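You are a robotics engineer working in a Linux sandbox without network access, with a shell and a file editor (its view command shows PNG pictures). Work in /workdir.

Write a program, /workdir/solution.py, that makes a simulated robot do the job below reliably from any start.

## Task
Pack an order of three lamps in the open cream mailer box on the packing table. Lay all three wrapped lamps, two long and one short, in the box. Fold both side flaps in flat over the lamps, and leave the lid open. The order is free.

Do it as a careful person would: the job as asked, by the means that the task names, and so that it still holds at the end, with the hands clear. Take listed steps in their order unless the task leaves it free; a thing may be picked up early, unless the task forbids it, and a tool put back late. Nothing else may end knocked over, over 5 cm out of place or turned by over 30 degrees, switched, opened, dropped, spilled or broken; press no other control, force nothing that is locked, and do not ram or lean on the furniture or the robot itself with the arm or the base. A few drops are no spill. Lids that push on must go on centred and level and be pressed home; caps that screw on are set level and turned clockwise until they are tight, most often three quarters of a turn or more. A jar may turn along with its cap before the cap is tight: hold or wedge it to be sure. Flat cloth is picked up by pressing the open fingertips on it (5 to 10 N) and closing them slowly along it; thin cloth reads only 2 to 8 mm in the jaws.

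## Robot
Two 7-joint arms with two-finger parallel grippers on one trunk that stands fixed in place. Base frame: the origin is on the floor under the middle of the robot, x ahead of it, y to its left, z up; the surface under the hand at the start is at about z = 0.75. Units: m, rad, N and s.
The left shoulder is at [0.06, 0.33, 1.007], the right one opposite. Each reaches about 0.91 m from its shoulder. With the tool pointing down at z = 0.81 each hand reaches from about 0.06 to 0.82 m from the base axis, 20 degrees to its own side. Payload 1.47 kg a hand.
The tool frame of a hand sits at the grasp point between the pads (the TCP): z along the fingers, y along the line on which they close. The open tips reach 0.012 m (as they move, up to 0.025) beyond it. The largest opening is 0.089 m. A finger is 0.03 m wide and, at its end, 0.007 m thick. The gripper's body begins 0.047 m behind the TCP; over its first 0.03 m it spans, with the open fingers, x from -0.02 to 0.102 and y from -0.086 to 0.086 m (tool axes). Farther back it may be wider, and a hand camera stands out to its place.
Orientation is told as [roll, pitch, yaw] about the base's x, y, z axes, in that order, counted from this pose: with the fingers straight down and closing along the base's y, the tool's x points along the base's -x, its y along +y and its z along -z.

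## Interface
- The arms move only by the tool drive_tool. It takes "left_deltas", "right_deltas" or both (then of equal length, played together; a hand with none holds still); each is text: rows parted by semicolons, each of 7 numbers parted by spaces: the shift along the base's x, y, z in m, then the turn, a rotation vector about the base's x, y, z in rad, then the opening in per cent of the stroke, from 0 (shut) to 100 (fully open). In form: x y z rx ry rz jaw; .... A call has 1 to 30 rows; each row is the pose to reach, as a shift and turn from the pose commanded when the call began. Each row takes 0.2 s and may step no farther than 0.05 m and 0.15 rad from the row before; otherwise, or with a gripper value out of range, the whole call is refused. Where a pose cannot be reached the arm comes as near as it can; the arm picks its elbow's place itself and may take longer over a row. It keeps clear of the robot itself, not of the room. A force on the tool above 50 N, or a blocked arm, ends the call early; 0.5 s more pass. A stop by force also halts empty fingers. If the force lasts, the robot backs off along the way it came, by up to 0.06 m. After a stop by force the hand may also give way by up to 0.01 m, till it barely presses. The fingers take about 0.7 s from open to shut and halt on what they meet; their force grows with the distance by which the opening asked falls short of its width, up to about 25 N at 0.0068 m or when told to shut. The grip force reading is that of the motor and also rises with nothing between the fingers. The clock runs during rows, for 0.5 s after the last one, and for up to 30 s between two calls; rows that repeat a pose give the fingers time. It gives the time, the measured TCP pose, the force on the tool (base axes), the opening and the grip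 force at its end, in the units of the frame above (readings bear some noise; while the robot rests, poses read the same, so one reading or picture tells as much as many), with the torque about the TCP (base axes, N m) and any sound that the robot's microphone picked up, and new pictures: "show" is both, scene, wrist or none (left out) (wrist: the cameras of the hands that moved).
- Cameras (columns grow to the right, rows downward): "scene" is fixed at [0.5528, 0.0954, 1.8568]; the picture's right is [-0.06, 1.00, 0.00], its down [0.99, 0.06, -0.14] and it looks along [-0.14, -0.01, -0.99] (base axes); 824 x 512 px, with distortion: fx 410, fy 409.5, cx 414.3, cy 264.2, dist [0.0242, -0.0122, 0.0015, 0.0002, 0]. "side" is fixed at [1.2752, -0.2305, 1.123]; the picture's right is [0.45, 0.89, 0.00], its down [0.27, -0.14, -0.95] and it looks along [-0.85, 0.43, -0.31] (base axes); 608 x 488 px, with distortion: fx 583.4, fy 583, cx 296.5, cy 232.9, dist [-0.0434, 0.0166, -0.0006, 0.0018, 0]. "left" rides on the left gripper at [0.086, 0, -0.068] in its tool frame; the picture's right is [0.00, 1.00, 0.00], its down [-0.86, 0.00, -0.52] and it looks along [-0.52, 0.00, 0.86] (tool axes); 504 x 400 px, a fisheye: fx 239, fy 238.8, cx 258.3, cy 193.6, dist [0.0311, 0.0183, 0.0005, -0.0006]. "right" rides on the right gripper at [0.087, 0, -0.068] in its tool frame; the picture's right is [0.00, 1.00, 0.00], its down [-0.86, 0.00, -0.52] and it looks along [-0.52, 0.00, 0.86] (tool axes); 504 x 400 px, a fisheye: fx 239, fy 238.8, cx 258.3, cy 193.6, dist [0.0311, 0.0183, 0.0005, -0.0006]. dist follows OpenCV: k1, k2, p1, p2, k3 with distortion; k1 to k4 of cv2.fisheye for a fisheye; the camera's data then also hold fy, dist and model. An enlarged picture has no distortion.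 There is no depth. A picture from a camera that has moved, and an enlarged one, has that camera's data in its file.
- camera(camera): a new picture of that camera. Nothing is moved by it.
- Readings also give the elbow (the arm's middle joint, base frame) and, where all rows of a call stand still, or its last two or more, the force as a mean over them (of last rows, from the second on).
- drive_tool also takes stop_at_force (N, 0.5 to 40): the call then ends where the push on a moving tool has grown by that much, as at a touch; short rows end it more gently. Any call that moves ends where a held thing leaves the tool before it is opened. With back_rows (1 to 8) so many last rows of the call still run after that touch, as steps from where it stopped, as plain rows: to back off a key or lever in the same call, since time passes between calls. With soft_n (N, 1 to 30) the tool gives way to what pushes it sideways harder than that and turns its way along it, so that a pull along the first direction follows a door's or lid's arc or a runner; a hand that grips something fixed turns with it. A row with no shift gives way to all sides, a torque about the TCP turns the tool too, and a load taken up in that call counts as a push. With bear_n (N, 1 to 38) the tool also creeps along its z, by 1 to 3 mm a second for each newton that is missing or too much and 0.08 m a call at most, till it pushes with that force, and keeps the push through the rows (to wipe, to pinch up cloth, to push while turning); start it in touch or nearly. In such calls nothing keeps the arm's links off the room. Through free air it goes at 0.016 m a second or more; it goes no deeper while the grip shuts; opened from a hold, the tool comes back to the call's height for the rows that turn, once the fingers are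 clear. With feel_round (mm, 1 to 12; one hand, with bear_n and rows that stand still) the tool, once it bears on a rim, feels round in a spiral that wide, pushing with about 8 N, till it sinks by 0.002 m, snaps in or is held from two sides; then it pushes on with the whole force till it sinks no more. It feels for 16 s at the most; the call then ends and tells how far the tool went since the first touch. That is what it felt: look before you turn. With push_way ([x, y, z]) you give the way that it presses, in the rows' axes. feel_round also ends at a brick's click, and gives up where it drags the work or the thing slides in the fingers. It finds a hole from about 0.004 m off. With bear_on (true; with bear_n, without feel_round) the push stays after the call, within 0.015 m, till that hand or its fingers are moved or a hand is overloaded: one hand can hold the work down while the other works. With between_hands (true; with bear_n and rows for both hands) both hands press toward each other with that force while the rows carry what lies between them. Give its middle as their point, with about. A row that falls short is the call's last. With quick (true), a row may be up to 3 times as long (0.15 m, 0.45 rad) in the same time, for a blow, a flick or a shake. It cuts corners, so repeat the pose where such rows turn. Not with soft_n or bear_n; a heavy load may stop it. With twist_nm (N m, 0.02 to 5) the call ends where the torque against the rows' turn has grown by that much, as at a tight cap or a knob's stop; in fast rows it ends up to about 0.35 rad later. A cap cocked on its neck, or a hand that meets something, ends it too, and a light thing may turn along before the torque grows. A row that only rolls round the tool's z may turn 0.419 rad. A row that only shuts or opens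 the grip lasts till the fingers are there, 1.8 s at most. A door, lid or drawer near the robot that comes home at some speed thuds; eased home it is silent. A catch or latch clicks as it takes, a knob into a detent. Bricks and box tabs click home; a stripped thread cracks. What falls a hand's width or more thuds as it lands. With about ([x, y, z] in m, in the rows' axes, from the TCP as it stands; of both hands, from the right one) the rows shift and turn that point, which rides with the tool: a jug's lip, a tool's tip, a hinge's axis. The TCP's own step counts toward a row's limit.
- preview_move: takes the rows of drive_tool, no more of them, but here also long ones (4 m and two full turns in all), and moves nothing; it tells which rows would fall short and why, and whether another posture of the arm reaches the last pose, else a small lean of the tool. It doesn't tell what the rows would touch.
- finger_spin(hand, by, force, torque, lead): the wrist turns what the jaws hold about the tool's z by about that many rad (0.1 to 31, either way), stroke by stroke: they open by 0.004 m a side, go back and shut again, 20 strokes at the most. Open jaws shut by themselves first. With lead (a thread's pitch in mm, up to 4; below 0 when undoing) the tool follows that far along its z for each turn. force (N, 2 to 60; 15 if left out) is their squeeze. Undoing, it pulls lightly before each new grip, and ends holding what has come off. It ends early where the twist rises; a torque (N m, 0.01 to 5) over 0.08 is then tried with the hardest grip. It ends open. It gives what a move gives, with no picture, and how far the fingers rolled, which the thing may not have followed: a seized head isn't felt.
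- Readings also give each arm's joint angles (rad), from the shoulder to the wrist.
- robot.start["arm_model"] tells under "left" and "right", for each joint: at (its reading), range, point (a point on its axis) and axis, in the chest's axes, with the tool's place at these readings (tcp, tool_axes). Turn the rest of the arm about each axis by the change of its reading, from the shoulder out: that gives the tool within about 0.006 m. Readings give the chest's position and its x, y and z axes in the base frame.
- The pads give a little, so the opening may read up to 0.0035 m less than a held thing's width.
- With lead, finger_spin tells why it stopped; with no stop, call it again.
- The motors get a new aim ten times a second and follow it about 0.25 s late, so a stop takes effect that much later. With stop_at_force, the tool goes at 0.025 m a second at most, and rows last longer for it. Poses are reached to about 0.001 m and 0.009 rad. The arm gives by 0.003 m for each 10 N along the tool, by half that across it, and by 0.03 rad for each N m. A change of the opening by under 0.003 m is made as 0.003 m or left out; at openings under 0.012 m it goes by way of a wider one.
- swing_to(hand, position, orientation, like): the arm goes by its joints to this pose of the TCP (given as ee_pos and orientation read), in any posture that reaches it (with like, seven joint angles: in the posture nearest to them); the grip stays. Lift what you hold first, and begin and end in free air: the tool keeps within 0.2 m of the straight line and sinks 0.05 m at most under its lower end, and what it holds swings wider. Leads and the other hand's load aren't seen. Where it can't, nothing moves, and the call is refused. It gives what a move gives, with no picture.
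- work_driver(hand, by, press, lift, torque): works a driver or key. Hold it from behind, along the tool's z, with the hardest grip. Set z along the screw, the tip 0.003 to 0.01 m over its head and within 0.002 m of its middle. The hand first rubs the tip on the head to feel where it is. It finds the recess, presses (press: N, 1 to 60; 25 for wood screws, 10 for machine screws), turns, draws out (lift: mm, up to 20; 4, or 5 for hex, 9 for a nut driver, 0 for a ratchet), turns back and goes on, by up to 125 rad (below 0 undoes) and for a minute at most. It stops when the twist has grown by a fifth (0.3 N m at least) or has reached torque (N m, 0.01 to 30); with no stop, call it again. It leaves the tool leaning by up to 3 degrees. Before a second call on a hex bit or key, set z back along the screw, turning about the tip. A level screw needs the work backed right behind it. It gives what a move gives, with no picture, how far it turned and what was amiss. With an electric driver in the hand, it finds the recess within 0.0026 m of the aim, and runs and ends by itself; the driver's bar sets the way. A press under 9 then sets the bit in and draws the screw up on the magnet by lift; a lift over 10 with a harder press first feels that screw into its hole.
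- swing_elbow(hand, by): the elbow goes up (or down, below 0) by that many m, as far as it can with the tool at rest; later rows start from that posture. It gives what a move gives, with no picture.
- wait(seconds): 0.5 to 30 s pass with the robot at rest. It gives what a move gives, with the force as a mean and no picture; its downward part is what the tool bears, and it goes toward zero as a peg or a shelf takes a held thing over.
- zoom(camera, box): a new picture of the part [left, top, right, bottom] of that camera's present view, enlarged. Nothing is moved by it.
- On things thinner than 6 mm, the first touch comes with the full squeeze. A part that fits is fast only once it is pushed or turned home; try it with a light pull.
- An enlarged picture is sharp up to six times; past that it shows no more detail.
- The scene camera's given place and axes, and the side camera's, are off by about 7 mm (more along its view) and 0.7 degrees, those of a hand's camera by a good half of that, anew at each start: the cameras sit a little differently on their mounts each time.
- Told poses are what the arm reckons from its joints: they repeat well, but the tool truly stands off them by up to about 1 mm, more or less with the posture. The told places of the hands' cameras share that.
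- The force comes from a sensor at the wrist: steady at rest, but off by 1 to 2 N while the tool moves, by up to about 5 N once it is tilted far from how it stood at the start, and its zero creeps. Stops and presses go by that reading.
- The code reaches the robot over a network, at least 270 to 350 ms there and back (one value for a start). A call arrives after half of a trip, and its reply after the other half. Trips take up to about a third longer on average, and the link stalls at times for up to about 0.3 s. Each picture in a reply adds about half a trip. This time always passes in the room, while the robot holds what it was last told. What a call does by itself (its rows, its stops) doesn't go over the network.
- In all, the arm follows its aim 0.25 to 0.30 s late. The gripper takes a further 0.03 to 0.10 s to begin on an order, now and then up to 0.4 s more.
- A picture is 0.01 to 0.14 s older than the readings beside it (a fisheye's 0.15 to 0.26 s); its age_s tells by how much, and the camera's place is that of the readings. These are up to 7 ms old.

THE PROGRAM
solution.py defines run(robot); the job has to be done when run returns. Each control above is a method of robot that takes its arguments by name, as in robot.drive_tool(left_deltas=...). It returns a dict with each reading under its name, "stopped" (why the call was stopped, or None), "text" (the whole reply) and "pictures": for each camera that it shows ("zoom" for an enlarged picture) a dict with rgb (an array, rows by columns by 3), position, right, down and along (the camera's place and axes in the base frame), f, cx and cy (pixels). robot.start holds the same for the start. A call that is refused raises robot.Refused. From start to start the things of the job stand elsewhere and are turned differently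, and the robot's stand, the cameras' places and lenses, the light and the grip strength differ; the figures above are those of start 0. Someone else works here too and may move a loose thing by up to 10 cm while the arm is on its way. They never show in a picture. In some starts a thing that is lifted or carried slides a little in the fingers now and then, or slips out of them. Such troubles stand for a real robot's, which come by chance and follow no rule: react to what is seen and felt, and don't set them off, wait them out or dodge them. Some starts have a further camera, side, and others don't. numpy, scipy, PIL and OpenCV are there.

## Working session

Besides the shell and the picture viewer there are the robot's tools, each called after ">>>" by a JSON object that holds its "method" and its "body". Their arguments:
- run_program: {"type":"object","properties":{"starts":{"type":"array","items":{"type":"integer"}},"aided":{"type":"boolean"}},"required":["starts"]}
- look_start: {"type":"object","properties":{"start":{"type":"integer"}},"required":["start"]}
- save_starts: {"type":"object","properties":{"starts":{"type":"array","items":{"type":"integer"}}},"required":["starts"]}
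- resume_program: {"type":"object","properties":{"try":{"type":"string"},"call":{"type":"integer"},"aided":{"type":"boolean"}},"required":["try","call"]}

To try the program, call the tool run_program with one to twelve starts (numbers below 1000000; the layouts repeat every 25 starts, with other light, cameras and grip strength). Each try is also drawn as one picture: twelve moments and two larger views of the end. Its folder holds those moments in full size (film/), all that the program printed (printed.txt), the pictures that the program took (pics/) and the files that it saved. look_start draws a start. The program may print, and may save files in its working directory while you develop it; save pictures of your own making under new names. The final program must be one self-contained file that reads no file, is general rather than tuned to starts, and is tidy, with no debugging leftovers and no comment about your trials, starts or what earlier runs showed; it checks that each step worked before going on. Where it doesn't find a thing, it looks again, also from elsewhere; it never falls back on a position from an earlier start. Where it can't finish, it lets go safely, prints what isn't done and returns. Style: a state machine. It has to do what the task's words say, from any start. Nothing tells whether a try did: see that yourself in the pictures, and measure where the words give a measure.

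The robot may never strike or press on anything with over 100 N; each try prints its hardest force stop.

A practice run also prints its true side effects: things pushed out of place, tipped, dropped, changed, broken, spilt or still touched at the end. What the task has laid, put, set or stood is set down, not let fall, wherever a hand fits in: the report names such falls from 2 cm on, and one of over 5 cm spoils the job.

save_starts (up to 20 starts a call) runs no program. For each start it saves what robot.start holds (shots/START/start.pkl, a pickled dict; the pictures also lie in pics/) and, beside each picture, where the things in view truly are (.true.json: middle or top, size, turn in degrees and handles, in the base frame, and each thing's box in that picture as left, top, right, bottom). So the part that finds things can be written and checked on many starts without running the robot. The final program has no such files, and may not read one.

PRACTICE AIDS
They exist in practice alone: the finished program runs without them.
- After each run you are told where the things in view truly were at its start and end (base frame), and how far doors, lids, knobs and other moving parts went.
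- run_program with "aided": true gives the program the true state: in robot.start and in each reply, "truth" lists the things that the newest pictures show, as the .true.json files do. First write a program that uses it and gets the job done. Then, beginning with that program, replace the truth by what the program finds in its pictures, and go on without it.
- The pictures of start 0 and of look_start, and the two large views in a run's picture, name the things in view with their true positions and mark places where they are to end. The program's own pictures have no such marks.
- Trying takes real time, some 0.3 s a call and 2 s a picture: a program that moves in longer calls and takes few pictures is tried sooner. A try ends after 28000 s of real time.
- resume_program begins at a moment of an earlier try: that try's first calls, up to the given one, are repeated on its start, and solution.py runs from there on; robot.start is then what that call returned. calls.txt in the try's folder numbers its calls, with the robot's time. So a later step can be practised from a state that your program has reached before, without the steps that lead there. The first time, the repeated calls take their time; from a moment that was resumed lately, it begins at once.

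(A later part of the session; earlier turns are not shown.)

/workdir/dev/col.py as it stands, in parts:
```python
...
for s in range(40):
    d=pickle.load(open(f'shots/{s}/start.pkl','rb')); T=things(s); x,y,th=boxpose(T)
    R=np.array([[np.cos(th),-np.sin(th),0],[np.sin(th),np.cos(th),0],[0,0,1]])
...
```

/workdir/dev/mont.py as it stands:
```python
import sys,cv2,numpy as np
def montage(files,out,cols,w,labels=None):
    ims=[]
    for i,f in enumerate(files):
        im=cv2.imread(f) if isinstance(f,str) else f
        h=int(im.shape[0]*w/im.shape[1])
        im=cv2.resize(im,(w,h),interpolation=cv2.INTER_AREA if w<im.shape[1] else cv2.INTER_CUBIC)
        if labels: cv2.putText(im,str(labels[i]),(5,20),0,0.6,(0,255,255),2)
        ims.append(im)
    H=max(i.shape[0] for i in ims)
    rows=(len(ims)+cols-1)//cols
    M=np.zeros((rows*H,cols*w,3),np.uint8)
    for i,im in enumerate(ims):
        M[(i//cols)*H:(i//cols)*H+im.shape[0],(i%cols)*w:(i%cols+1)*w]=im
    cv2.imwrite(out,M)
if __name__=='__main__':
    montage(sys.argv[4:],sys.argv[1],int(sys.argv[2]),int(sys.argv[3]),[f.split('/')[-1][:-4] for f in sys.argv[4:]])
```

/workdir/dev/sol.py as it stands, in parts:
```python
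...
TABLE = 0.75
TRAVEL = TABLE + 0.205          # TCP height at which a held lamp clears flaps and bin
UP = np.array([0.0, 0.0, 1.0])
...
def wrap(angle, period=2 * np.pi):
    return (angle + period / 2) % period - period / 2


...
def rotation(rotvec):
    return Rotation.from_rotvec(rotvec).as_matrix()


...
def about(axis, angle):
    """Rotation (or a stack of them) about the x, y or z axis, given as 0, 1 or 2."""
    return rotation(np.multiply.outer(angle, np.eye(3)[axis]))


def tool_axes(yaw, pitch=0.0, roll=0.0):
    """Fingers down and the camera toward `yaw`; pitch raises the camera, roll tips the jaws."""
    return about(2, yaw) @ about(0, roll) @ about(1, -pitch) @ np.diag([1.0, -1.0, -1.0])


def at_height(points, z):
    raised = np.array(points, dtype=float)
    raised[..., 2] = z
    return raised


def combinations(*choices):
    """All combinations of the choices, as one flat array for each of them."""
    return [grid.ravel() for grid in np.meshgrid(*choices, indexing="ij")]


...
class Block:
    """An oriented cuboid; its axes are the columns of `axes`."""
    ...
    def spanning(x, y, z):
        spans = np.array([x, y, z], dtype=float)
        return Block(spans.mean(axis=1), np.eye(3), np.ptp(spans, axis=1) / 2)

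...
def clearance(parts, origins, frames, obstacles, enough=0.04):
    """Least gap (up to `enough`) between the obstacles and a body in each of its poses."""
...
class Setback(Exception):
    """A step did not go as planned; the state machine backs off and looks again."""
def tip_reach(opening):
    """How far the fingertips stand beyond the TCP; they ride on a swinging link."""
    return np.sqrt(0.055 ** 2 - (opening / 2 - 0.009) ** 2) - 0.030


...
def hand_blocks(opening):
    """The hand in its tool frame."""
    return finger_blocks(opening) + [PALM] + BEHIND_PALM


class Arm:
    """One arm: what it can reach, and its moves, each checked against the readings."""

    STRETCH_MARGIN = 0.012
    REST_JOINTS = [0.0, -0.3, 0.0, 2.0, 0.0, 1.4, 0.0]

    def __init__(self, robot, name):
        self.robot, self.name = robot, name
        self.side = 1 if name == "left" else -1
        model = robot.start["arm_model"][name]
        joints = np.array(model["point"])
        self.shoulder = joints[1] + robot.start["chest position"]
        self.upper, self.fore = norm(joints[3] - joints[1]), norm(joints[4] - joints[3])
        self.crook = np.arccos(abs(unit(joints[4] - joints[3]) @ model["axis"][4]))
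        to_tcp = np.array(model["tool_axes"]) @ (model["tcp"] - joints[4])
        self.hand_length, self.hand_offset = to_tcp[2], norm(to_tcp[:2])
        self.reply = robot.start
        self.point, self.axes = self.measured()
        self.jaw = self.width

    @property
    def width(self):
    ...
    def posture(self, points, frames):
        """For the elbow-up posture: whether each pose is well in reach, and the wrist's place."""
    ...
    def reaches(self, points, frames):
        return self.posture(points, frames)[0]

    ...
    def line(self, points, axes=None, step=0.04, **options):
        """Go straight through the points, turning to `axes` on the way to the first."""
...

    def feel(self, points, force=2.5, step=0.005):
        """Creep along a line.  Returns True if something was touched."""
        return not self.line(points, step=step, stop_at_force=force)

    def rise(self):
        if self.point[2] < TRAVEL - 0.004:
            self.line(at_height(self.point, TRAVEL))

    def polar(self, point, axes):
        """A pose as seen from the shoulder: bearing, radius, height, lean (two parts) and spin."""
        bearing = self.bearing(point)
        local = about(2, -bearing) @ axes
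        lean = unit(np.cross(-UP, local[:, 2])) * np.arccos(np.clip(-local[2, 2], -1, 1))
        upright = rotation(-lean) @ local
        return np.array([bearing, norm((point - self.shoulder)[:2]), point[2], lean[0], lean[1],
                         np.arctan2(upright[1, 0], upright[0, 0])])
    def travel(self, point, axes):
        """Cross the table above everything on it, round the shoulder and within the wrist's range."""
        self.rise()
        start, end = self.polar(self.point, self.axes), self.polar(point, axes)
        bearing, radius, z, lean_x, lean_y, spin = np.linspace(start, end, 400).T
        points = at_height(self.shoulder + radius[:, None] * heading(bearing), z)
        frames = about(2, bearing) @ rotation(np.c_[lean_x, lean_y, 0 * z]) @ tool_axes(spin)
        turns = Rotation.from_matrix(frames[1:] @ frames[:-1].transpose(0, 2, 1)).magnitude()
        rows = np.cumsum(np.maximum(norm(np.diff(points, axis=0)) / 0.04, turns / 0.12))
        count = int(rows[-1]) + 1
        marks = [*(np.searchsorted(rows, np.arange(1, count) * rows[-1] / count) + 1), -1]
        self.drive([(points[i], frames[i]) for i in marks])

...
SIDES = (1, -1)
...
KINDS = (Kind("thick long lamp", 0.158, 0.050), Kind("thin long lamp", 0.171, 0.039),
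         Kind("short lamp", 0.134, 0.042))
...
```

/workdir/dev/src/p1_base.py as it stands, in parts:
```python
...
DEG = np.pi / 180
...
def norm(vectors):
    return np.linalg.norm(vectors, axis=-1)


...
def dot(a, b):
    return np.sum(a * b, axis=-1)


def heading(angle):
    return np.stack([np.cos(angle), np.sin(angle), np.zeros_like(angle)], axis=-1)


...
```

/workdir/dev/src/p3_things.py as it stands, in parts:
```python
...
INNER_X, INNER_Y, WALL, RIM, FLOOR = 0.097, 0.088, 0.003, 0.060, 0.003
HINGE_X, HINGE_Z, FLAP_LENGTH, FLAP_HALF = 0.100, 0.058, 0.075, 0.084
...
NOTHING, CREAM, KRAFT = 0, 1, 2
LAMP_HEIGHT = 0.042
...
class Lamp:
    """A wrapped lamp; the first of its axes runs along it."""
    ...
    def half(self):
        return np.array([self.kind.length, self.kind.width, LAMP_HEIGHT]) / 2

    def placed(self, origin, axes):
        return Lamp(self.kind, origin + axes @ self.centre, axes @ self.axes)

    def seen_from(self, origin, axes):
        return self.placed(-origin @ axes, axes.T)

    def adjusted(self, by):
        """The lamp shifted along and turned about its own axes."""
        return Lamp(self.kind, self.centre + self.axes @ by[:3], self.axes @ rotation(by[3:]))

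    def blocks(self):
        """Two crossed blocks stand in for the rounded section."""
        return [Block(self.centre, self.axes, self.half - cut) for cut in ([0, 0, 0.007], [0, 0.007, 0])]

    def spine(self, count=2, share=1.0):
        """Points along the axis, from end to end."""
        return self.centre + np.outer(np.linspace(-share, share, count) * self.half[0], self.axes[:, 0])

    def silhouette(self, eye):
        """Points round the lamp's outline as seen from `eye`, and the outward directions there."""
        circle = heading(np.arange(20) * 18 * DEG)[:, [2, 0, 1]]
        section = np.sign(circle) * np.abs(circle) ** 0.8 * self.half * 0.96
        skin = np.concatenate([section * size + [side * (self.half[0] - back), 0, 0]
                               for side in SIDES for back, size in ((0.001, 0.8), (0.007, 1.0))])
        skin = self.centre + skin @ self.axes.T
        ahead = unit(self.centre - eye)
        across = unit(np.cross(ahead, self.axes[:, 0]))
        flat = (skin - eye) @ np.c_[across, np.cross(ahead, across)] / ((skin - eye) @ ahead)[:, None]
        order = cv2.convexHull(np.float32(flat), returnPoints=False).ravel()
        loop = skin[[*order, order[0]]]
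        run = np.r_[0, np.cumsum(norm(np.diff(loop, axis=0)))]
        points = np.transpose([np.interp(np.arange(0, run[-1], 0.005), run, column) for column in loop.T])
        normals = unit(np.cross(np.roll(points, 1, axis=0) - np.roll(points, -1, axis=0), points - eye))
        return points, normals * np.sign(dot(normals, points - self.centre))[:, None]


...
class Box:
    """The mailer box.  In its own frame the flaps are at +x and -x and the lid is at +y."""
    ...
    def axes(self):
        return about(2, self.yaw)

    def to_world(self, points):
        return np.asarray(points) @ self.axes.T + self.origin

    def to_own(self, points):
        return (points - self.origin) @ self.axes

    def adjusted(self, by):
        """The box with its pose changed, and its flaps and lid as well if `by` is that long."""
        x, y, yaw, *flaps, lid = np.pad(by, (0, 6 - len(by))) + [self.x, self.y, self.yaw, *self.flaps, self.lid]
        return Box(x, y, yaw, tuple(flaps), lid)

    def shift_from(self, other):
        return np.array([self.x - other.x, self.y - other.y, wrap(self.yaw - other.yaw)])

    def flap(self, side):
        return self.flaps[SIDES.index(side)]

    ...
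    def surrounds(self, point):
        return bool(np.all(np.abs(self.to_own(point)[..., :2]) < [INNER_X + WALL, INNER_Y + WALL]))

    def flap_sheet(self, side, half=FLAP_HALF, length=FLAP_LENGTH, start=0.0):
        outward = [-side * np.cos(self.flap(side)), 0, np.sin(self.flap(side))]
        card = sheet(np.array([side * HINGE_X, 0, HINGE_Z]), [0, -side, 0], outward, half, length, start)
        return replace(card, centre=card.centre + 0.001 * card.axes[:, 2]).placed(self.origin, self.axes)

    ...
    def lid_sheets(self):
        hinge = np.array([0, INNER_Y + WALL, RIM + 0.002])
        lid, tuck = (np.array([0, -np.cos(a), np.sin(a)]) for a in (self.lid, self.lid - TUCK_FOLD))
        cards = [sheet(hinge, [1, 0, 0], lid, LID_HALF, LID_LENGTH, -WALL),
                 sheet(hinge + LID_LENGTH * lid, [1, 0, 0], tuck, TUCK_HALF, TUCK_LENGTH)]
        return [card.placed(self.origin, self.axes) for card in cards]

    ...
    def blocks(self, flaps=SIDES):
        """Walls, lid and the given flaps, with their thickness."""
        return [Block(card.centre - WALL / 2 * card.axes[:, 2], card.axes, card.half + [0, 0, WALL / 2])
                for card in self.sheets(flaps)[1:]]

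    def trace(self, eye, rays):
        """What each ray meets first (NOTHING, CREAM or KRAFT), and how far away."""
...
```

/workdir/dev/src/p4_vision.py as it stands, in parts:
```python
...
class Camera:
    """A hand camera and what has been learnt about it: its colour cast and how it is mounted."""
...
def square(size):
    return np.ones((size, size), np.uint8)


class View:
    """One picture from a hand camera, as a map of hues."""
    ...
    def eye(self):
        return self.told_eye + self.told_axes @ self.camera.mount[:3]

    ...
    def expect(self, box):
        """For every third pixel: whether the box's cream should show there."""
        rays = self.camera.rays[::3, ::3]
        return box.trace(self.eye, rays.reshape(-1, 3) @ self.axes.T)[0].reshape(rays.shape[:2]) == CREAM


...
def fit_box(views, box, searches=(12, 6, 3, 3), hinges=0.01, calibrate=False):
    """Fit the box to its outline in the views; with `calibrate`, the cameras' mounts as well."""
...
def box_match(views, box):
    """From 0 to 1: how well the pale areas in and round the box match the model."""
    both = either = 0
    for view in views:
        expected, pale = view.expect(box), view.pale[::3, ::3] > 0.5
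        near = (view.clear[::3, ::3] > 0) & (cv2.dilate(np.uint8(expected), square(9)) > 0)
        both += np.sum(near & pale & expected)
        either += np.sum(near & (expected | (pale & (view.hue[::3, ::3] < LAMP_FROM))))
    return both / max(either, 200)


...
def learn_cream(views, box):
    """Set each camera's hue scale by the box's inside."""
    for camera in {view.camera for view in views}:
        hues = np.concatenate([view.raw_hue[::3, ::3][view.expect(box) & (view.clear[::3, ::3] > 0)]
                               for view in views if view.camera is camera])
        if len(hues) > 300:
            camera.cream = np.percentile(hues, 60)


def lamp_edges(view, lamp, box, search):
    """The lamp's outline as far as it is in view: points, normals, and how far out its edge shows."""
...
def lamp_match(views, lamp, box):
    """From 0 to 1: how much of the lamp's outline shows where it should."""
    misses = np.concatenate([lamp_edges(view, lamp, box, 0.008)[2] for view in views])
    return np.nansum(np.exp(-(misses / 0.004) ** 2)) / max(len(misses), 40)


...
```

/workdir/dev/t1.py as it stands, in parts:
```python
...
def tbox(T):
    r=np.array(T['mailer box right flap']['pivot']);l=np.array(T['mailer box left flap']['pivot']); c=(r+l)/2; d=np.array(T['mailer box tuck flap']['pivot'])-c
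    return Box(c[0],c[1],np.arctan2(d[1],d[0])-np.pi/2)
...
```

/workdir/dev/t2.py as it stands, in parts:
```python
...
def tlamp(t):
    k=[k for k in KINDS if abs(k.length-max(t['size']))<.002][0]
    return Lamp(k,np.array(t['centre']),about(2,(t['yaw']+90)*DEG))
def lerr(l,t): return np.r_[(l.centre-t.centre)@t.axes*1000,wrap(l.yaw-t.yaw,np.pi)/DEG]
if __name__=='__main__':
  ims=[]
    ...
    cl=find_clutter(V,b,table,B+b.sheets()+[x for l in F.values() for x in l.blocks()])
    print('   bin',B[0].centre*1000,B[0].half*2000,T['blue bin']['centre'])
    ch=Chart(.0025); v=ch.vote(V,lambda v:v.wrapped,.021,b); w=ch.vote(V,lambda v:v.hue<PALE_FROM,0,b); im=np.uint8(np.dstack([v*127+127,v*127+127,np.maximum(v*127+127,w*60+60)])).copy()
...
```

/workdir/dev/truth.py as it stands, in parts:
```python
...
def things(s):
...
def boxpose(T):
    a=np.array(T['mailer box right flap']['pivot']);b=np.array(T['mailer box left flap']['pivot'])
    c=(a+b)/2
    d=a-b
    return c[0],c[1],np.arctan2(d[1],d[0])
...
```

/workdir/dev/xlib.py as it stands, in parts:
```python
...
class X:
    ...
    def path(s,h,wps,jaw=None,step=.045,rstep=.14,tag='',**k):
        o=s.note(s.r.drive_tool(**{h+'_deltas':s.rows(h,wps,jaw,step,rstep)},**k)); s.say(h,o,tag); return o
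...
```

View /workdir/dev/m.png

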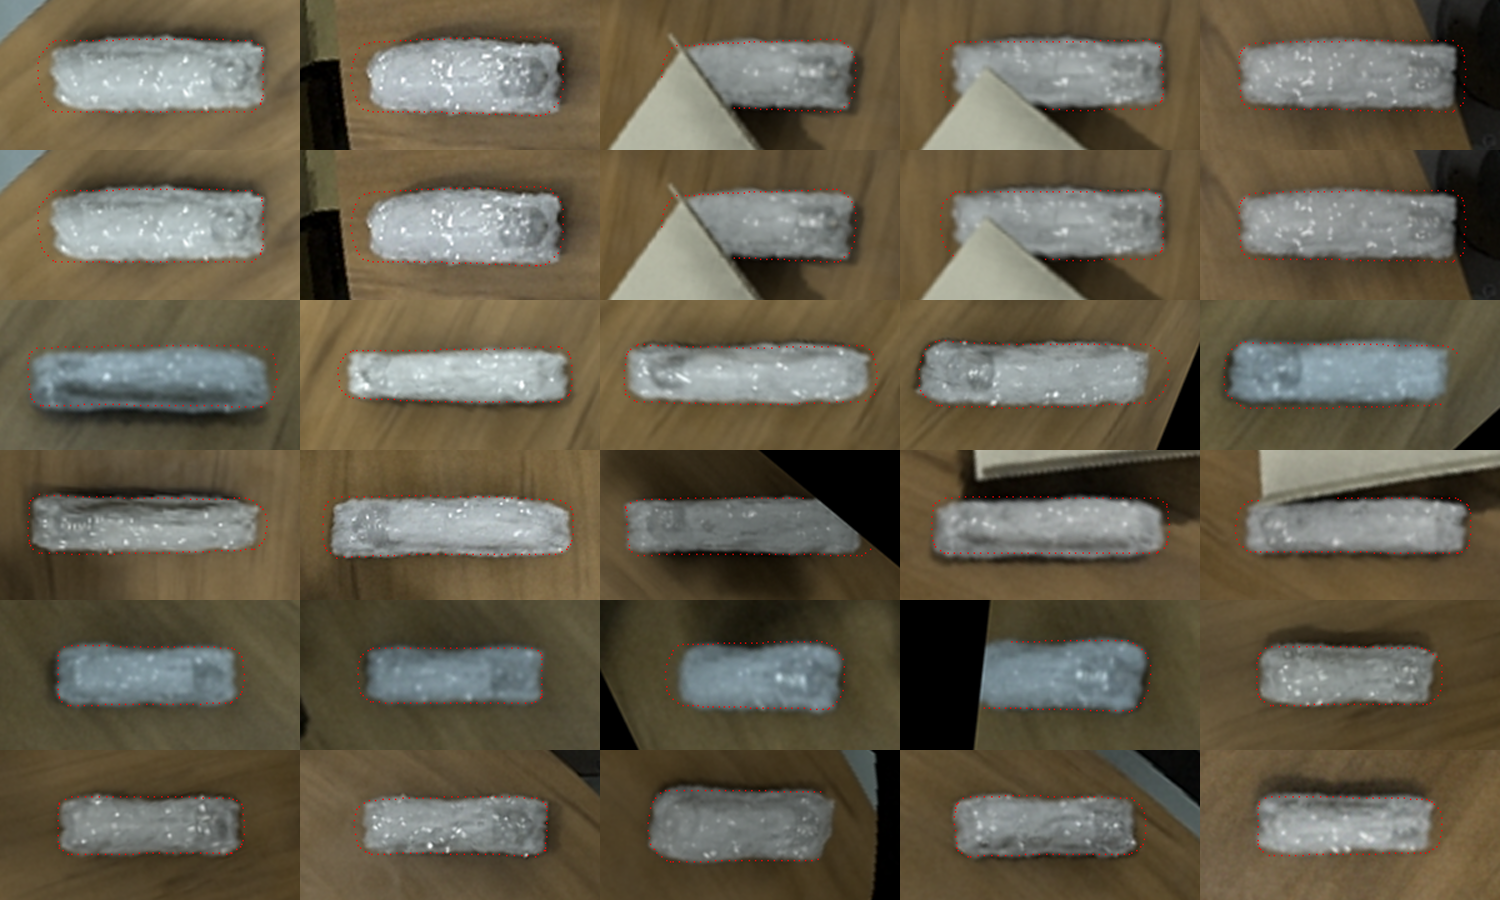

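```bash
cd /workdir; cat > dev/t4.py <<'E'
from t2 import *
from scipy.optimize import least_squares
# support-function fit: each edge gives a supporting plane (n,d) in the lamp's frame
D={k:[] for k in KINDS}
for f in sorted(glob.glob('runs/012*/data.pkl')):
    out,T,L=pickle.load(open(f,'rb'))
    C={o[1]:Camera(o[4]) for o in out[:2]}
    V=[View(C[o[1]],o[4],o[2],o[3]) for o in out]; b=tbox(T)
    learn_cream(V,b); b=fit_box(V,b,(12,8,5,3,3),calibrate=True)
    for x in L.values():
        l=tlamp(x)
        for v in V:
            p,n,m=lamp_edges(v,l,b,.016); ok=np.isfinite(m)&(norm(v.eye-l.centre)<.55)
            D[l.kind].append(np.c_[n@l.axes,dot(p-l.centre,n)+m,(p-l.centre)@l.axes][ok])
def skin(half,q):
    c=heading(np.arange(20)*18*DEG)[:,[2,0,1]]; s=np.sign(c)*np.abs(c)**np.where(c[:,2:]>0,q[0],q[1])*half
    return np.concatenate([s*sz+[sd*(half[0]-bk),0,dz] for sd in SIDES for bk,sz,dz in((q[2],[1,q[3],q[4]],q[5]),(q[6],[1,q[7],1],0))])
def res(q,ks):
    r=[]
    for k in ks:
        S=np.concatenate(D[k]); r.append(((S[:,:3]@skin(np.array([k.length,k.width,.042])/2,q).T).max(1)-S[:,3])*1000)
    return np.concatenate(r)
np.set_printoptions(precision=4)
for ks in [[k] for k in KINDS]+[KINDS]:
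    r=least_squares(res,[.9,.6,.001,.85,.3,-.005,.02,1],args=(ks,),loss='soft_l1',f_scale=2,x_scale=[1,1,.02,1,1,.02,.02,1]); print(r.x,np.std(r.fun))
E
python dev/t4.py
```

```text
[ 1.0376  0.3418  0.0023  0.7522  0.2933 -0.0045  0.0213  0.9698] 2.0805833450165077
[ 1.0642  0.4956  0.0019  0.7352  0.2751 -0.0043  0.0254  0.9885] 2.984912647184258
[ 0.9864  0.5117  0.0008  0.7563  0.2255 -0.0055  0.0181  1.0021] 1.9034576081328873
[ 1.0298  0.4701  0.0016  0.7443  0.2607 -0.0049  0.0204  0.9868] 2.55956984656427
```

```bash
cd /workdir; python - <<'E'
def sub(p,*pairs):
    s=open(p).read()
    for a,b in zip(pairs[::2],pairs[1::2]):
        assert s.count(a)==1,(p,a,s.count(a)); s=s.replace(a,b)
    open(p,'w').write(s)
open('dev/ed.py','w').write('''import glob
def sub(n,*pairs):
    p=glob.glob(f'/workdir/dev/src/p{n}_*.py')[0] if isinstance(n,int) else n
    s=open(p).read()
    for a,b in zip(pairs[::2],pairs[1::2]):
        assert s.count(a)==1,(p,a,s.count(a)); s=s.replace(a,b)
    open(p,'w').write(s)
def span(n,a,b,new):
    p=glob.glob(f'/workdir/dev/src/p{n}_*.py')[0] if isinstance(n,int) else n
    s=open(p).read(); assert s.count(a)==1,(a,s.count(a)); i=s.index(a); j=s.index(b,i+len(a)) if b else len(s)
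    open(p,'w').write(s[:i]+new+s[j:])
''')
sub('dev/src/p3_things.py','''        section = np.sign(circle) * np.abs(circle) ** 0.8 * self.half * 0.96
        skin = np.concatenate([section * size + [side * (self.half[0] - back), 0, 0]
                               for side in SIDES for back, size in ((0.001, 0.8), (0.007, 1.0))])
        skin = self.centre + skin @ self.axes.T
''','''        section = np.sign(circle) * np.abs(circle) ** np.where(circle[:, 2:] > 0, 1.0, 0.5) * self.half
        end = np.concatenate([section + [self.half[0] - 0.02, 0, 0],       # the wrap is pinched flat at its ends
                              section * [1, 0.75, 0.26] + [self.half[0] - 0.0015, 0, -0.005]])
        skin = self.centre + np.concatenate([end, end * [-1, 1, 1]]) @ self.axes.T
''')
sub('dev/src/p4_vision.py','''    misses = np.concatenate([lamp_edges(view, lamp, box, 0.008)[2] for view in views])
    return np.nansum(np.exp(-(misses / 0.004) ** 2)) / max(len(misses), 40)
''','''    _, normals, misses = map(np.concatenate, zip(*(lamp_edges(view, lamp, box, 0.008) for view in views)))
    weights = 1 + 2 * np.abs(normals @ lamp.axes[:, 0])         # the ends tell the kinds apart
    return np.nansum(weights * np.exp(-(misses / 0.0045) ** 2)) / max(weights.sum(), 60)
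''','''near = (view.clear[::3, ::3] > 0) & (cv2.dilate(np.uint8(expected), square(9)) > 0)''','''near = (view.clear[::3, ::3] > 0) & (cv2.dilate(np.uint8(expected), square(9)) > 0)''',
'''        return box.trace(self.eye, rays.reshape(-1, 3) @ self.axes.T)[0].reshape(rays.shape[:2]) == CREAM
''','''        faces = box.trace(self.eye, rays.reshape(-1, 3) @ self.axes.T)[0].reshape(rays.shape[:2])
        return (faces == CREAM) & (self.clear[::3, ::3] > 0)

    def shows(self, box):
        return self.expect(box).sum() > 500
''','''view.raw_hue[::3, ::3][view.expect(box) & (view.clear[::3, ::3] > 0)]
                               for view''','''view.raw_hue[::3, ::3][view.expect(box)] for view''',
'both += np.sum(near & pale & expected)','both += np.sum(pale & expected)')
sub('dev/src/p2_arm.py','''        self.jaw = self.width
''','''        self.jaw = self.width
        self.load = None                # the lamp in the jaws, in the tool frame
''','''    def rise(self):
        if self.point[2] < TRAVEL - 0.004:
            self.line(at_height(self.point, TRAVEL))
''','''    def way_up(self, points):
        """From each point to travel height: straight up at first, then in a little if the arm is stretched."""
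        radius = norm((points - self.shoulder)[..., :2])
        inward = -np.clip(0.25 * (radius - 0.55), 0, 0.04)[..., None] * heading(self.bearing(points))
        gate = at_height(points, np.minimum(points[..., 2] + 0.09, TRAVEL - 0.02))
        hover = at_height(points + inward, TRAVEL)
        return np.stack([(2 * points + gate) / 3, (points + 2 * gate) / 3, gate, (gate + hover) / 2, hover], axis=-2)

    def rise(self):
        if self.point[2] < TRAVEL - 0.02:
            self.line(self.way_up(self.point), step=0.02)
''','''        turns = Rotation.from_matrix(frames[1:]''','''        if self.load:
            lowest = (frames[:, 2] @ self.load.spine().T).min(axis=1) - LAMP_HEIGHT / 2
            points[:-1, 2] = np.maximum(z, TABLE + 0.155 - lowest)[:-1]
        turns = Rotation.from_matrix(frames[1:]''',
'''    REST_JOINTS =''','''    GATE, HOVER = 2, 4              # places in way_up
    REST_JOINTS =''',
'''        return not self.line(points, step=step, stop_at_force=force)
''','''        return not self.line(points, step=step, stop_at_force=force)

    def creep(self, points, force=3.0):
        """Creep along a line on which nothing should push back."""
        if self.feel(points, force):
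            raise Setback(f"the {self.name} hand met something on its way")

    def touch_down(self, point, slack=0.008):
        """Go down until the hand or its load rests on what should be at that height."""
        self.creep(point + slack * UP)
        if not self.feel(point - slack * UP, step=0.0015):
            raise Setback(f"the {self.name} hand felt nothing under it")
''','def feel(self, points, force=2.5,','def feel(self, points, force=3.0,')
E
cat > dev/src/p5_plan.py <<'E'
# --------------------------------------------------------------------------- planning

TIP_GAP = 0.006                 # between the fingertips and what a lamp lies on
LET_GO = 0.008                  # how much wider than a lamp the jaws open to leave it
SHUT_HALF = 0.013               # half the thickness of the shut fingers
PINCH_OPENING = 0.04
FLAT = 10 * DEG
PITCHES = np.array([10, 20, 30]) * DEG


@dataclass(frozen=True, eq=False)
class Scene:
    """What is known about the table.  A lamp in a hand is not part of it."""
    box: Box
    lamps: dict
    table: Block
    fixtures: list

    def obstacles(self, flaps=SIDES):
        return self.box.blocks(flaps) + self.fixtures + [b for lamp in self.lamps.values() for b in lamp.blocks()]

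    def with_lamp(self, lamp):
        return replace(self, lamps={**self.lamps, lamp.kind: lamp})

    def without(self, kind):
        return replace(self, lamps={other: lamp for other, lamp in self.lamps.items() if other != kind})

    def with_box(self, box):
        """The scene with the box elsewhere; the lamps in it go along."""
        old = self.box
        carried = {kind: lamp.seen_from(old.origin, old.axes).placed(box.origin, box.axes)
                   for kind, lamp in self.lamps.items() if old.surrounds(lamp.centre)}
        return replace(self, box=box, lamps={**self.lamps, **carried})

    def on_table(self, points):
        offsets = (points - self.table.centre) @ self.table.axes
        return bool(np.all(np.abs(offsets[..., :2]) < self.table.half[:2] - 0.05))

    def packed(self):
        """The lamps that lie well in the box, from its front wall to its lid."""
        low = [lamp for lamp in self.lamps.values() if self.box.surrounds(lamp.spine(share=0.9))
               and lamp.spine()[:, 2].max() < TABLE + RIM - LAMP_HEIGHT / 2]
        if len(low) < len(KINDS):       # one that lies askew leaves no room for the others
            low = [lamp for lamp in low if abs(wrap(lamp.yaw - self.box.yaw, np.pi)) < 35 * DEG]
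        return sorted(low, key=lambda lamp: self.box.to_own(lamp.centre)[1])

    def loose(self):
        packed = self.packed()
        return [lamp for lamp in self.lamps.values() if lamp not in packed]

    def lane(self):
        """The middle and the width of the widest free strip in the box."""
        bounds = [-INNER_Y]
        for lamp in self.packed():
            bounds.extend(np.sort(self.box.to_own(lamp.spine(share=0.5))[:, 1]) + [-lamp.half[1], lamp.half[1]])
        low, high = max(np.reshape([*bounds, INNER_Y], (-1, 2)), key=np.diff)
        return (low + high) / 2, high - low


@dataclass(frozen=True, eq=False)
class Stroke:
    """A piece of work: the hand comes down to the first point of `way` and leaves from the last."""
    arm: Arm
    axes: np.ndarray
    way: np.ndarray
    opening: float
    cost: float


def cheapest(options):
    return min(filter(None, options), key=lambda stroke: stroke.cost, default=None)


def feasible(arm, ways, frames, opening, costs, obstacles, load=None, least=0.002):
    """Those of the candidates that are in reach and touch nothing, the best first."""
    ends = [ways[:, 0], ways[:, -1]][:ways.shape[1]]
    paths = np.concatenate([ways, *map(arm.way_up, ends)], axis=1)
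    reached, wrists = arm.posture(paths, frames[:, None])
    index = np.flatnonzero(reached.all(axis=1))
    if not len(index):
        return []
    ample, count = 0.012, paths.shape[1]
    body = hand_blocks(opening) + (load.blocks() if load else [])
    gaps = np.minimum(clearance(body, paths[index], frames[index].repeat(count, axis=0), obstacles, ample),
                      clearance([WRIST], wrists[index], np.eye(3), obstacles, ample)).reshape(-1, count).min(axis=1)
    turns = Rotation.from_matrix(frames[index] @ arm.axes.T).magnitude()
    costs = costs[index] + 4 * (1 - gaps / ample) ** 2 + np.minimum(2 * turns, 0.3)
    return [Stroke(arm, frames[index[i]], ways[index[i]], opening, costs[i])
            for i in np.argsort(costs) if gaps[i] > least]


def low_fingers(spots, frames, opening, support):
    """TCPs that put the fingers' middle line through the spots and their tips just over the support."""
    along = frames[..., 2]
    tips = support + TIP_GAP + 0.016 * abs(frames[..., 2, 0]) + (opening / 2 + 0.007) * abs(frames[..., 2, 1])
    return spots + along * ((tips - spots[..., 2]) / along[..., 2] - tip_reach(opening))[..., None]


def grasps(scene, arm, lamp):
    """Ways to take the lamp across its middle, the best first."""
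    others = scene.without(lamp.kind)
    own = lamp.seen_from(lamp.centre, lamp.axes)
    lifted = clearance(own.blocks(), arm.way_up(lamp.centre), lamp.axes, scene.box.blocks() + scene.fixtures)
    if lifted.min() < (-0.003 if scene.box.surrounds(lamp.centre) else 0.004):
        return []
    sense, pitch, offset = combinations([0, np.pi], [-10 * DEG, 0, *PITCHES], np.arange(-2, 3) * 0.013)
    frames = tool_axes(lamp.yaw + sense, pitch)
    spots = lamp.centre + np.outer(offset, lamp.axes[:, 0])
    ways = low_fingers(spots, frames, lamp.kind.width, spots[:, 2] - LAMP_HEIGHT / 2)[:, None]
    costs = 2 * abs(pitch - 12 * DEG) + (offset / 0.018) ** 2
    return (feasible(arm, ways, frames, lamp.kind.width + 0.024, costs, others.obstacles())
            or feasible(arm, ways, frames, lamp.kind.width + 0.012, costs + 3, others.obstacles(), least=-0.002))


def set_downs(arm, held, centres, lamp_axes, costs, obstacles, least=0.002):
    frames = lamp_axes @ held.axes.T
    ways = (centres - frames @ held.centre)[:, None]
    return feasible(arm, ways, frames, held.kind.width + LET_GO, costs, obstacles, held, least)


def plan_lay(scene, arm, held):
    """Lay the held lamp along the widest free strip of the box."""
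    along, across, sense, roll = combinations([-0.012, 0, 0.012], [-0.012, -0.003, 0, 0.003, 0.012],
                                              [0, np.pi], np.array([-12, -6, 0, 6, 12]) * DEG)
    centres = scene.box.to_world(np.c_[along, across + scene.lane()[0], FLOOR + LAMP_HEIGHT / 2 + 0.01 * abs(roll)])
    costs = 20 * (abs(along) + abs(across)) + (roll / 0.18) ** 2
    return cheapest(set_downs(arm, held, centres, about(2, scene.box.yaw + sense) @ about(0, roll), costs,
                              scene.obstacles(), least=0.0))


def plan_direct(scene, arms, lamp):
    """A grasp from which the same hand can go on to lay the lamp in the box."""
    options = []
    for arm in arms:
        for grasp in grasps(scene, arm, lamp):
            if options and grasp.cost > cheapest(options).cost - 0.3 or len(options) > 7:
                break
            lay = plan_lay(scene.without(lamp.kind), arm, lamp.seen_from(grasp.way[0], grasp.axes))
            if lay:
                options.append(replace(grasp, cost=grasp.cost + lay.cost))
    return cheapest(options)


def plan_any_grasp(scene, arms, lamp):
    return cheapest(grasp for arm in arms for grasp in grasps(scene, arm, lamp))


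def plan_stage(scene, arms, arm, station):
    """Set the held lamp down where a hand can take it to the box once that stands at `station`."""
    later = scene.with_box(station)
    x, y, yaw = combinations(np.arange(0.3, 0.62, 0.05), np.arange(-0.25, 0.42, 0.05), np.arange(12) * 30 * DEG)
    centres, frames = at_height(np.c_[x, y, x], TABLE + LAMP_HEIGHT / 2), about(2, yaw)
    column = Block(0.05 * UP, np.eye(3), arm.load.half + 0.05 * UP)
    room = clearance([column], centres, frames, scene.obstacles() + station.blocks(), 0.06)
    costs = np.hypot(x - 0.45, y) - 10 * room
    for i in np.argsort(costs)[:200]:
        lamp = Lamp(arm.load.kind, centres[i], frames[i])
        if room[i] > 0.02 and scene.on_table(lamp.spine()):
            stroke = cheapest(set_downs(arm, arm.load, centres[[i]], frames[[i]], costs[[i]], scene.obstacles()))
            if stroke and plan_direct(replace(later, lamps={}), arms, lamp):
                return stroke
    return None


def plan_nudge(scene, arms, lamp, side):
    """Push a lamp in the box to the wall on that side with the shut fingers."""
    box, width = scene.box, lamp.kind.width
    sense, pitch, roll, gap = combinations([0, np.pi], [*PITCHES, 38 * DEG], np.arange(-2, 3) * 10 * DEG,
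                                           [0.008, 0.002, -0.006])
    frames = tool_axes(box.yaw + sense, pitch, roll)
    spots = np.tile(box.to_own(lamp.centre), (len(gap), 2, 1))
    spots[:, 0, 1] -= side * (width / 2 + SHUT_HALF + gap)
    spots[:, 1, 1] = side * (INNER_Y - width - SHUT_HALF)
    ways = low_fingers(box.to_world(spots), frames[:, None], 0.0, TABLE + FLOOR)
    costs = 2 * abs(pitch - 12 * DEG) + (roll / 0.2) ** 2 + ((0.008 - gap) / 0.005) ** 2
    obstacles = scene.without(lamp.kind).obstacles()
    return cheapest(s for arm in arms for s in feasible(arm, ways, frames, 0.0, costs, obstacles, least=-0.004))


def plan_fold(scene, arms, side):
    """Sweep a flap over with the shut fingers, at one of its ends, where it has no slot."""
    box, options = scene.box, []
    angles = np.linspace(box.flap(side) + 14 * DEG, 0, 9)
    for arm in arms:
        end, lean, spin = combinations([-0.062, 0.062], np.arange(0, 51, 10) * DEG, np.arange(-2, 3) * 45 * DEG)
        hinges = np.c_[np.full_like(end, side * HINGE_X), end, np.full_like(end, HINGE_Z + WALL / 2)]
        bearing = arm.bearing(box.to_world(hinges))
        frames = rotation(lean[:, None] * heading(bearing - np.pi / 2)) @ tool_axes(bearing + spin)
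        own = box.axes.T @ frames
        # The flap's top edge rests on the side of the fingers until it has passed their slant,
        # and from then on their leading corner rests on its face.
        slant = np.minimum(angles, np.arctan2(-own[:, 2, 2], side * own[:, 0, 2])[:, None])
        spoke = np.array([[-side, 0, 0], UP, [0, 0, 0]])
        contact = hinges[:, None] + (FLAP_LENGTH * heading(angles) - 0.018 * heading(slant)) @ spoke
        leading = np.clip(8 * heading(slant - np.pi / 2) @ spoke @ own, -1, 1) * [0.016, 0.008, 0]
        ways = box.to_world(contact - (leading + tip_reach(0.0) * UP) @ own.transpose(0, 2, 1))
        options += feasible(arm, ways, frames, 0.0, 2 * lean + 0.5 * abs(spin),
                            box.lid_sheets()[1:] + [box.flap_sheet(-side)] + scene.fixtures)[:1]
    return cheapest(options)


def plan_pinch(scene, arms, target, side):
    """Take a standing flap by its top edge, such that the hand can slide the box to `target`."""
    box, card = scene.box, scene.box.flap_sheet(side)
    if not 70 * DEG < box.flap(side) < 135 * DEG:
        return None
    end, sense, pitch = combinations([-0.06, 0.06], SIDES, np.arange(-10, 41, 10) * DEG)
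    across, outward, inward = card.axes.T
    frames = np.stack([np.outer(sense, across), np.outer(sense, inward), np.tile(-outward, (len(end), 1))], axis=-1)
    frames = frames @ about(1, pitch)
    grips = card.centre + np.outer(end, across) + (card.half[1] - 0.002) * outward
    ways = np.stack([grips + 0.045 * outward, grips], axis=1)
    carried = target.to_world(box.to_own(ways)), target.axes @ box.axes.T @ frames
    options = []
    for arm, i in itertools.product(arms, range(len(end))):
        costs = abs(pitch[[i]] - 10 * DEG)
        here = feasible(arm, ways[[i]], frames[[i]], PINCH_OPENING, costs, scene.obstacles([-side]))
        if here and feasible(arm, carried[0][[i]], carried[1][[i]], PINCH_OPENING, costs, scene.fixtures):
            options += here
    return cheapest(options)


def workable(scene, arms):
    """Whether the box can be filled and both its flaps folded where it stands."""
    empty, box = replace(scene, lamps={}), scene.box
    lamp = Lamp(KINDS[1], box.to_world([0, 0, FLOOR + LAMP_HEIGHT / 2]), box.axes)
    frames = tool_axes(box.yaw, PITCHES)
    holds = map(lamp.seen_from, low_fingers(lamp.centre, frames, lamp.kind.width, TABLE + FLOOR), frames)
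    lays = (set_downs(arm, held, np.tile(lamp.centre, (3, 1)), about(2, box.yaw + sense) @ about(0, [-0.1, 0, 0.1]),
                      np.zeros(3), empty.obstacles()) for held in holds for arm in arms for sense in (0, np.pi))
    return (any(lays) and all(plan_nudge(empty, arms, lamp, side) for side in SIDES)
            and all(plan_fold(empty, arms, side) for side in SIDES))


def sweep_gaps(box, target, obstacles):
    """The box's distance from the obstacles, stage by stage on its way to `target`."""
    stages = [box.adjusted(share * target.shift_from(box)) for share in np.linspace(0, 1, 6)]
    return clearance(replace(box, x=0.0, y=0.0, yaw=0.0).blocks(), [stage.origin - TABLE * UP for stage in stages],
                     [stage.axes for stage in stages], obstacles)


def slides_freely(box, target, obstacles):
    gaps = sweep_gaps(box, target, obstacles)
    return gaps.min() > min(0.01, gaps[0] - 0.001)


def plan_station(scene, arms):
    """The nearest place for the box at which it can be worked on and covers no lamp.

    Returns that place and the lamps that have to be cleared out of the way first.
    """
    def graspable(box, lamp):
        return any(grasps(replace(scene, box=box, lamps={}), arm, lamp) for arm in arms)

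    box = scene.box
    outside = [lamp for lamp in scene.loose() if not box.surrounds(lamp.centre)]
    covered = [lamp for lamp in outside if not graspable(box, lamp)]
    if not covered and workable(scene, arms):
        return box, []
    shifts = np.transpose(combinations(np.arange(-10, 4) * 0.02, np.arange(-6, 7) * 0.02, np.arange(-2, 3) * 0.2))
    costs = norm(shifts[:, :2]) + 0.15 * abs(shifts[:, 2])
    best, best_cost = (box, []), np.inf
    for i in np.argsort(costs)[1:]:
        if costs[i] > best_cost:
            break
        target = box.adjusted(shifts[i])
        short = box.adjusted(shifts[i] * (1 - 0.008 / costs[i]))        # it may not get quite there
        if (slides_freely(box, target, scene.fixtures + [b for lamp in covered for b in lamp.blocks()])
                and all(graspable(short, lamp) for lamp in covered) and workable(scene.with_box(short), arms)):
            in_the_way = [lamp for lamp in outside
                          if not (slides_freely(box, target, lamp.blocks()) and graspable(target, lamp))]
            if costs[i] + 0.03 * len(in_the_way) < best_cost:
                best, best_cost = (target, in_the_way), costs[i] + 0.03 * len(in_the_way)
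    return best


def viewpoint(arm, target, spin, least_lean):
    """A hand pose whose camera looks down at the target from close by."""
    bearing, leans = arm.bearing(target), np.arange(least_lean, 66 * DEG, 5 * DEG)
    frames = rotation(np.outer(leans, heading(bearing - np.pi / 2))) @ tool_axes(bearing + spin, 20 * DEG)
    for distance in (0.30, 0.38, 0.46):
        points = target - frames @ ([0.086, 0, -0.068] + distance * np.array([-0.34, 0, 0.94]))
        usable = np.flatnonzero(arm.reaches(points, frames) & (points[:, 2] > TRAVEL))
        if len(usable):
            return points[usable[0]], frames[usable[0]]
    return None


E
python - <<'E'
import sys; sys.path.insert(0,'/workdir/dev')
from ed import *
sub(2,'''# wrist

''','''# flange
WRIST = Block(np.zeros(3), np.eye(3), np.full(3, 0.05))

''')
E
cat > dev/t5.py <<'E'
from t2 import *
from truth import things,boxpose
class R: pass
def setup(s):
    r=R(); r.start=pickle.load(open(f'shots/{s}/start.pkl','rb')); T=things(s); arms=[Arm(r,n) for n in('left','right')]
    b=T.get('blue bin') or dict(centre=[.7,-.382,.815],yaw=-96,size=[.261,.395,.13])
    B=Block(np.array(b['centre']),about(2,b['yaw']*DEG),np.array(b['size'])/2)
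    return Scene(Box(*boxpose(T)),{tlamp(l).kind:tlamp(l) for l in T['lamps']},Block.spanning((.22,1.1),(-.55,.7),(.75,.75)),[B]),arms
def d(st):
    if not st: return 'NONE'
    Q=st.axes; return f"{st.arm.name[0]} p{np.degrees(np.arcsin(Q[2,0])):.0f} r{np.degrees(np.arcsin(Q[2,1])):.0f} c{st.cost:.1f}"
if __name__=='__main__':
  for s in map(int,sys.argv[1:]) if sys.argv[1:] else range(25):
    sc,arms=setup(s); t=time.time(); st,way=plan_station(sc,arms); t1=time.time()-t
    s2=sc.with_box(st); t=time.time()
    print(s,(st.shift_from(sc.box)*[100,100,57]).round().astype(int),[l.kind.name[:5] for l in way],'%.1fs'%t1,'|',[d(plan_direct(s2,arms,l)) for l in s2.lamps.values()],'fold',[d(plan_fold(s2,arms,q)) for q in SIDES],
      *(['pinch',[d(plan_pinch(sc,arms,st,q)) for q in SIDES],'home',[bool(plan_fold(sc,arms,q)) for q in SIDES]] if st is not sc.box else []),'%.1fs'%(time.time()-t))
E
cat dev/src/p*.py > dev/sol.py; python dev/t2.py | grep lamp; python dev/t5.py
```

```text
    thin long lamp [-0.9  1.1  0.   1. ] free [-1.2  1.3  1.   1. ] [0.46, 0.89, 0.69]
    short lamp [ 2.3 -2.1  0.   1.9] free [ 3.5 -2.2  1.7  1.9] [0.59, 0.66, 0.91]
    thick long lamp [ 0.6 -1.   0.   0.4] free [ 0.2 -0.7 -1.8  0.8] [0.95, 0.65, 0.93]
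    thin long lamp [-0.9 -1.2  0.   1.1] free [-0.6 -1.2  0.9  1.2] [0.48, 0.89, 0.71]
    short lamp [-624.8 -174.2   40.4   19.9] free [-623.2 -174.5   43.6   19.7] [0.94, 0.55, 0.96]
    thick long lamp [-0.2 -0.8 -0.   0.2] free [-0.2 -0.6 -1.7  0.3] [0.72, 0.38, 0.62]
    thin long lamp [-0.9 -0.9 -0.   1.1] free [-0.9 -0.7 -0.4  1. ] [0.57, 0.83, 0.64]
    short lamp [0.1 0.4 0.  0. ] free [-0.5 -0.3  1.7 -1.1] [0.58, 0.59, 0.8]
    thick long lamp [ 1.2 -1.3 -0.   0.9] free [ 2.  -1.3  0.4  0.2] [0.66, 0.55, 0.52]
    thin long lamp [-0.6  0.1  0.   0.6] free [-0.6  0.1  0.9  0.6] [0.62, 0.86, 0.81]
    short lamp [ 1.1 -0.5  0.   0.5] free [ 1.9 -0.9  0.8  1.9] [0.56, 0.63, 0.86]
0 [0 0 0] [] 0.0s | ['l p10 r0 c0.7', 'l p10 r0 c0.7', 'l p10 r0 c0.7'] fold ['l p0 r0 c0.3', 'l p-0 r-30 c2.1'] 0.1s
1 [-10  -2   0] [] 1.9s | ['r p20 r0 c0.9', 'l p20 r0 c1.5', 'r p10 r0 c1.1'] fold ['l p0 r0 c0.3', 'r p0 r0 c0.3'] pinch ['l p9 r20 c0.3', 'r p9 r-20 c0.3'] home [True, True] 0.3s
2 [0 0 0] [] 0.1s | ['l p10 r0 c0.7', 'l p10 r0 c0.7', 'l p10 r0 c0.7'] fold ['l p0 r0 c0.3', 'l p10 r-0 c0.6'] 0.1s
3 [0 0 0] [] 0.0s | ['r p20 r0 c1.4', 'l p20 r0 c3.9', 'r p20 r0 c0.9'] fold ['l p30 r0 c1.3', 'l p10 r0 c0.6'] 0.2s
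4 [-12   2   0] [] 3.5s | ['l p10 r0 c0.7', 'l p30 r0 c2.5', 'l p10 r0 c1.8'] fold ['l p0 r0 c0.3', 'l p10 r-0 c0.6'] pinch ['l p19 r20 c0.5', 'r p19 r-20 c0.5'] home [True, True] 0.3s
5 [0 6 0] [] 0.2s | ['l p10 r0 c0.7', 'l p20 r0 c1.7', 'l p10 r0 c0.7'] fold ['l p0 r0 c0.3', 'l p20 r0 c1.0'] pinch ['l p9 r20 c0.3', 'NONE'] home [True, True] 0.2s
6 [0 0 0] [] 0.1s | ['l p10 r0 c0.7', 'l p10 r0 c0.7', 'l p10 r0 c0.7'] fold ['l p0 r0 c0.3', 'l p0 r0 c0.3'] 0.1s
7 [ 4  0 11] [] 0.5s | ['l p20 r0 c1.4', 'l p20 r0 c1.4', 'l p20 r0 c1.1'] fold ['l p10 r0 c0.6', 'NONE'] pinch ['l p9 r20 c0.3', 'NONE'] home [True, True] 0.3s
8 [2 2 0] [] 0.1s | ['l p10 r0 c0.7', 'l p10 r0 c0.7', 'NONE'] fold ['l p0 r0 c0.3', 'l p0 r0 c0.3'] pinch ['l p9 r20 c0.3', 'l p9 r-20 c0.3'] home [True, True] 0.2s
9 [  0   2 -23] [] 2.4s | ['l p20 r0 c0.9', 'l p20 r0 c6.5', 'l p10 r0 c1.2'] fold ['r p27 r-27 c2.1', 'l p10 r-0 c0.6'] pinch ['NONE', 'l p9 r20 c0.3'] home [False, True] 0.2s
10 [-8  2  0] [] 0.8s | ['l p10 r0 c1.1', 'l p20 r0 c1.4', 'l p10 r0 c1.2'] fold ['l p0 r0 c0.3', 'l p20 r-0 c1.0'] pinch ['l p9 r-20 c0.3', 'NONE'] home [True, True] 0.2s
11 [0 0 0] [] 0.1s | ['l p10 r0 c0.7', 'l p10 r0 c0.7', 'l p10 r0 c0.7'] fold ['l p20 r-0 c1.0', 'l p0 r0 c0.3'] 0.1s
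12 [-4  2  0] [] 0.3s | ['l p20 r0 c0.9', 'l p20 r0 c0.9', 'l p20 r0 c0.9'] fold ['l p30 r-0 c1.3', 'l p0 r0 c0.3'] pinch ['NONE', 'l p9 r-20 c0.3'] home [False, True] 0.2s
13 [-4  2  0] [] 0.3s | ['l p10 r0 c1.0', 'l p10 r0 c0.9', 'l p10 r0 c1.0'] fold ['l p0 r0 c0.3', 'l p0 r0 c0.3'] pinch ['l p9 r-20 c0.3', 'l p9 r20 c0.3'] home [True, True] 0.2s
14 [0 0 0] [] 0.0s | ['l p20 r0 c0.9', 'NONE', 'l p20 r0 c0.9'] fold ['l p0 r0 c0.3', 'r p30 r-0 c1.3'] 0.1s
15 [0 0 0] [] 0.0s | ['l p10 r0 c0.7', 'r p20 r0 c0.9', 'r p20 r0 c0.9'] fold ['l p0 r0 c0.3', 'l p0 r0 c0.3'] 0.1s
16 [-4  2  0] [] 0.6s | ['l p10 r0 c0.7', 'l p10 r0 c0.7', 'l p10 r0 c0.7'] fold ['l p0 r0 c0.3', 'l p30 r-0 c1.3'] pinch ['l p9 r20 c0.3', 'NONE'] home [True, False] 0.2s
17 [0 0 0] [] 0.1s | ['l p10 r0 c0.7', 'l p10 r0 c0.7', 'l p10 r0 c0.7'] fold ['l p10 r-0 c0.6', 'l p0 r0 c0.3'] 0.1s
18 [0 0 0] [] 0.1s | ['r p10 r0 c0.7', 'r p10 r0 c0.7', 'l p10 r0 c0.9'] fold ['l p30 r-0 c1.3', 'l p0 r0 c0.3'] 0.1s
19 [0 0 0] [] 0.0s | ['l p20 r0 c1.3', 'l p20 r0 c0.9', 'l p20 r0 c0.9'] fold ['l p10 r-0 c0.6', 'r p21 r-21 c1.7'] 0.1s
20 [0 0 0] [] 0.0s | ['l p20 r0 c0.9', 'l p10 r0 c0.7', 'l p10 r0 c0.7'] fold ['l p0 r0 c0.3', 'l p10 r-0 c0.6'] 0.1s
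21 [0 0 0] [] 0.0s | ['l p10 r0 c1.0', 'l p20 r0 c0.9', 'l p10 r0 c1.0'] fold ['l p10 r-0 c0.6', 'l p0 r0 c0.3'] 0.1s
22 [2 0 0] [] 0.1s | ['r p10 r0 c0.7', 'r p10 r0 c0.7', 'l p20 r0 c1.0'] fold ['l p30 r0 c1.3', 'l p0 r0 c0.3'] pinch ['NONE', 'l p9 r-20 c0.3'] home [True, True] 0.2s
23 [0 0 0] [] 0.0s | ['l p10 r0 c1.1', 'l p10 r0 c1.2', 'l p10 r0 c1.1'] fold ['l p10 r-0 c0.6', 'l p0 r0 c0.3'] 0.2s
24 [-6  4  0] [] 1.9s | ['l p10 r0 c0.7', 'l p10 r0 c0.7', 'l p10 r0 c0.7'] fold ['l p30 r-0 c1.3', 'l p0 r0 c0.3'] pinch ['NONE', 'l p9 r20 c0.3'] home [False, True] 0.2s
```

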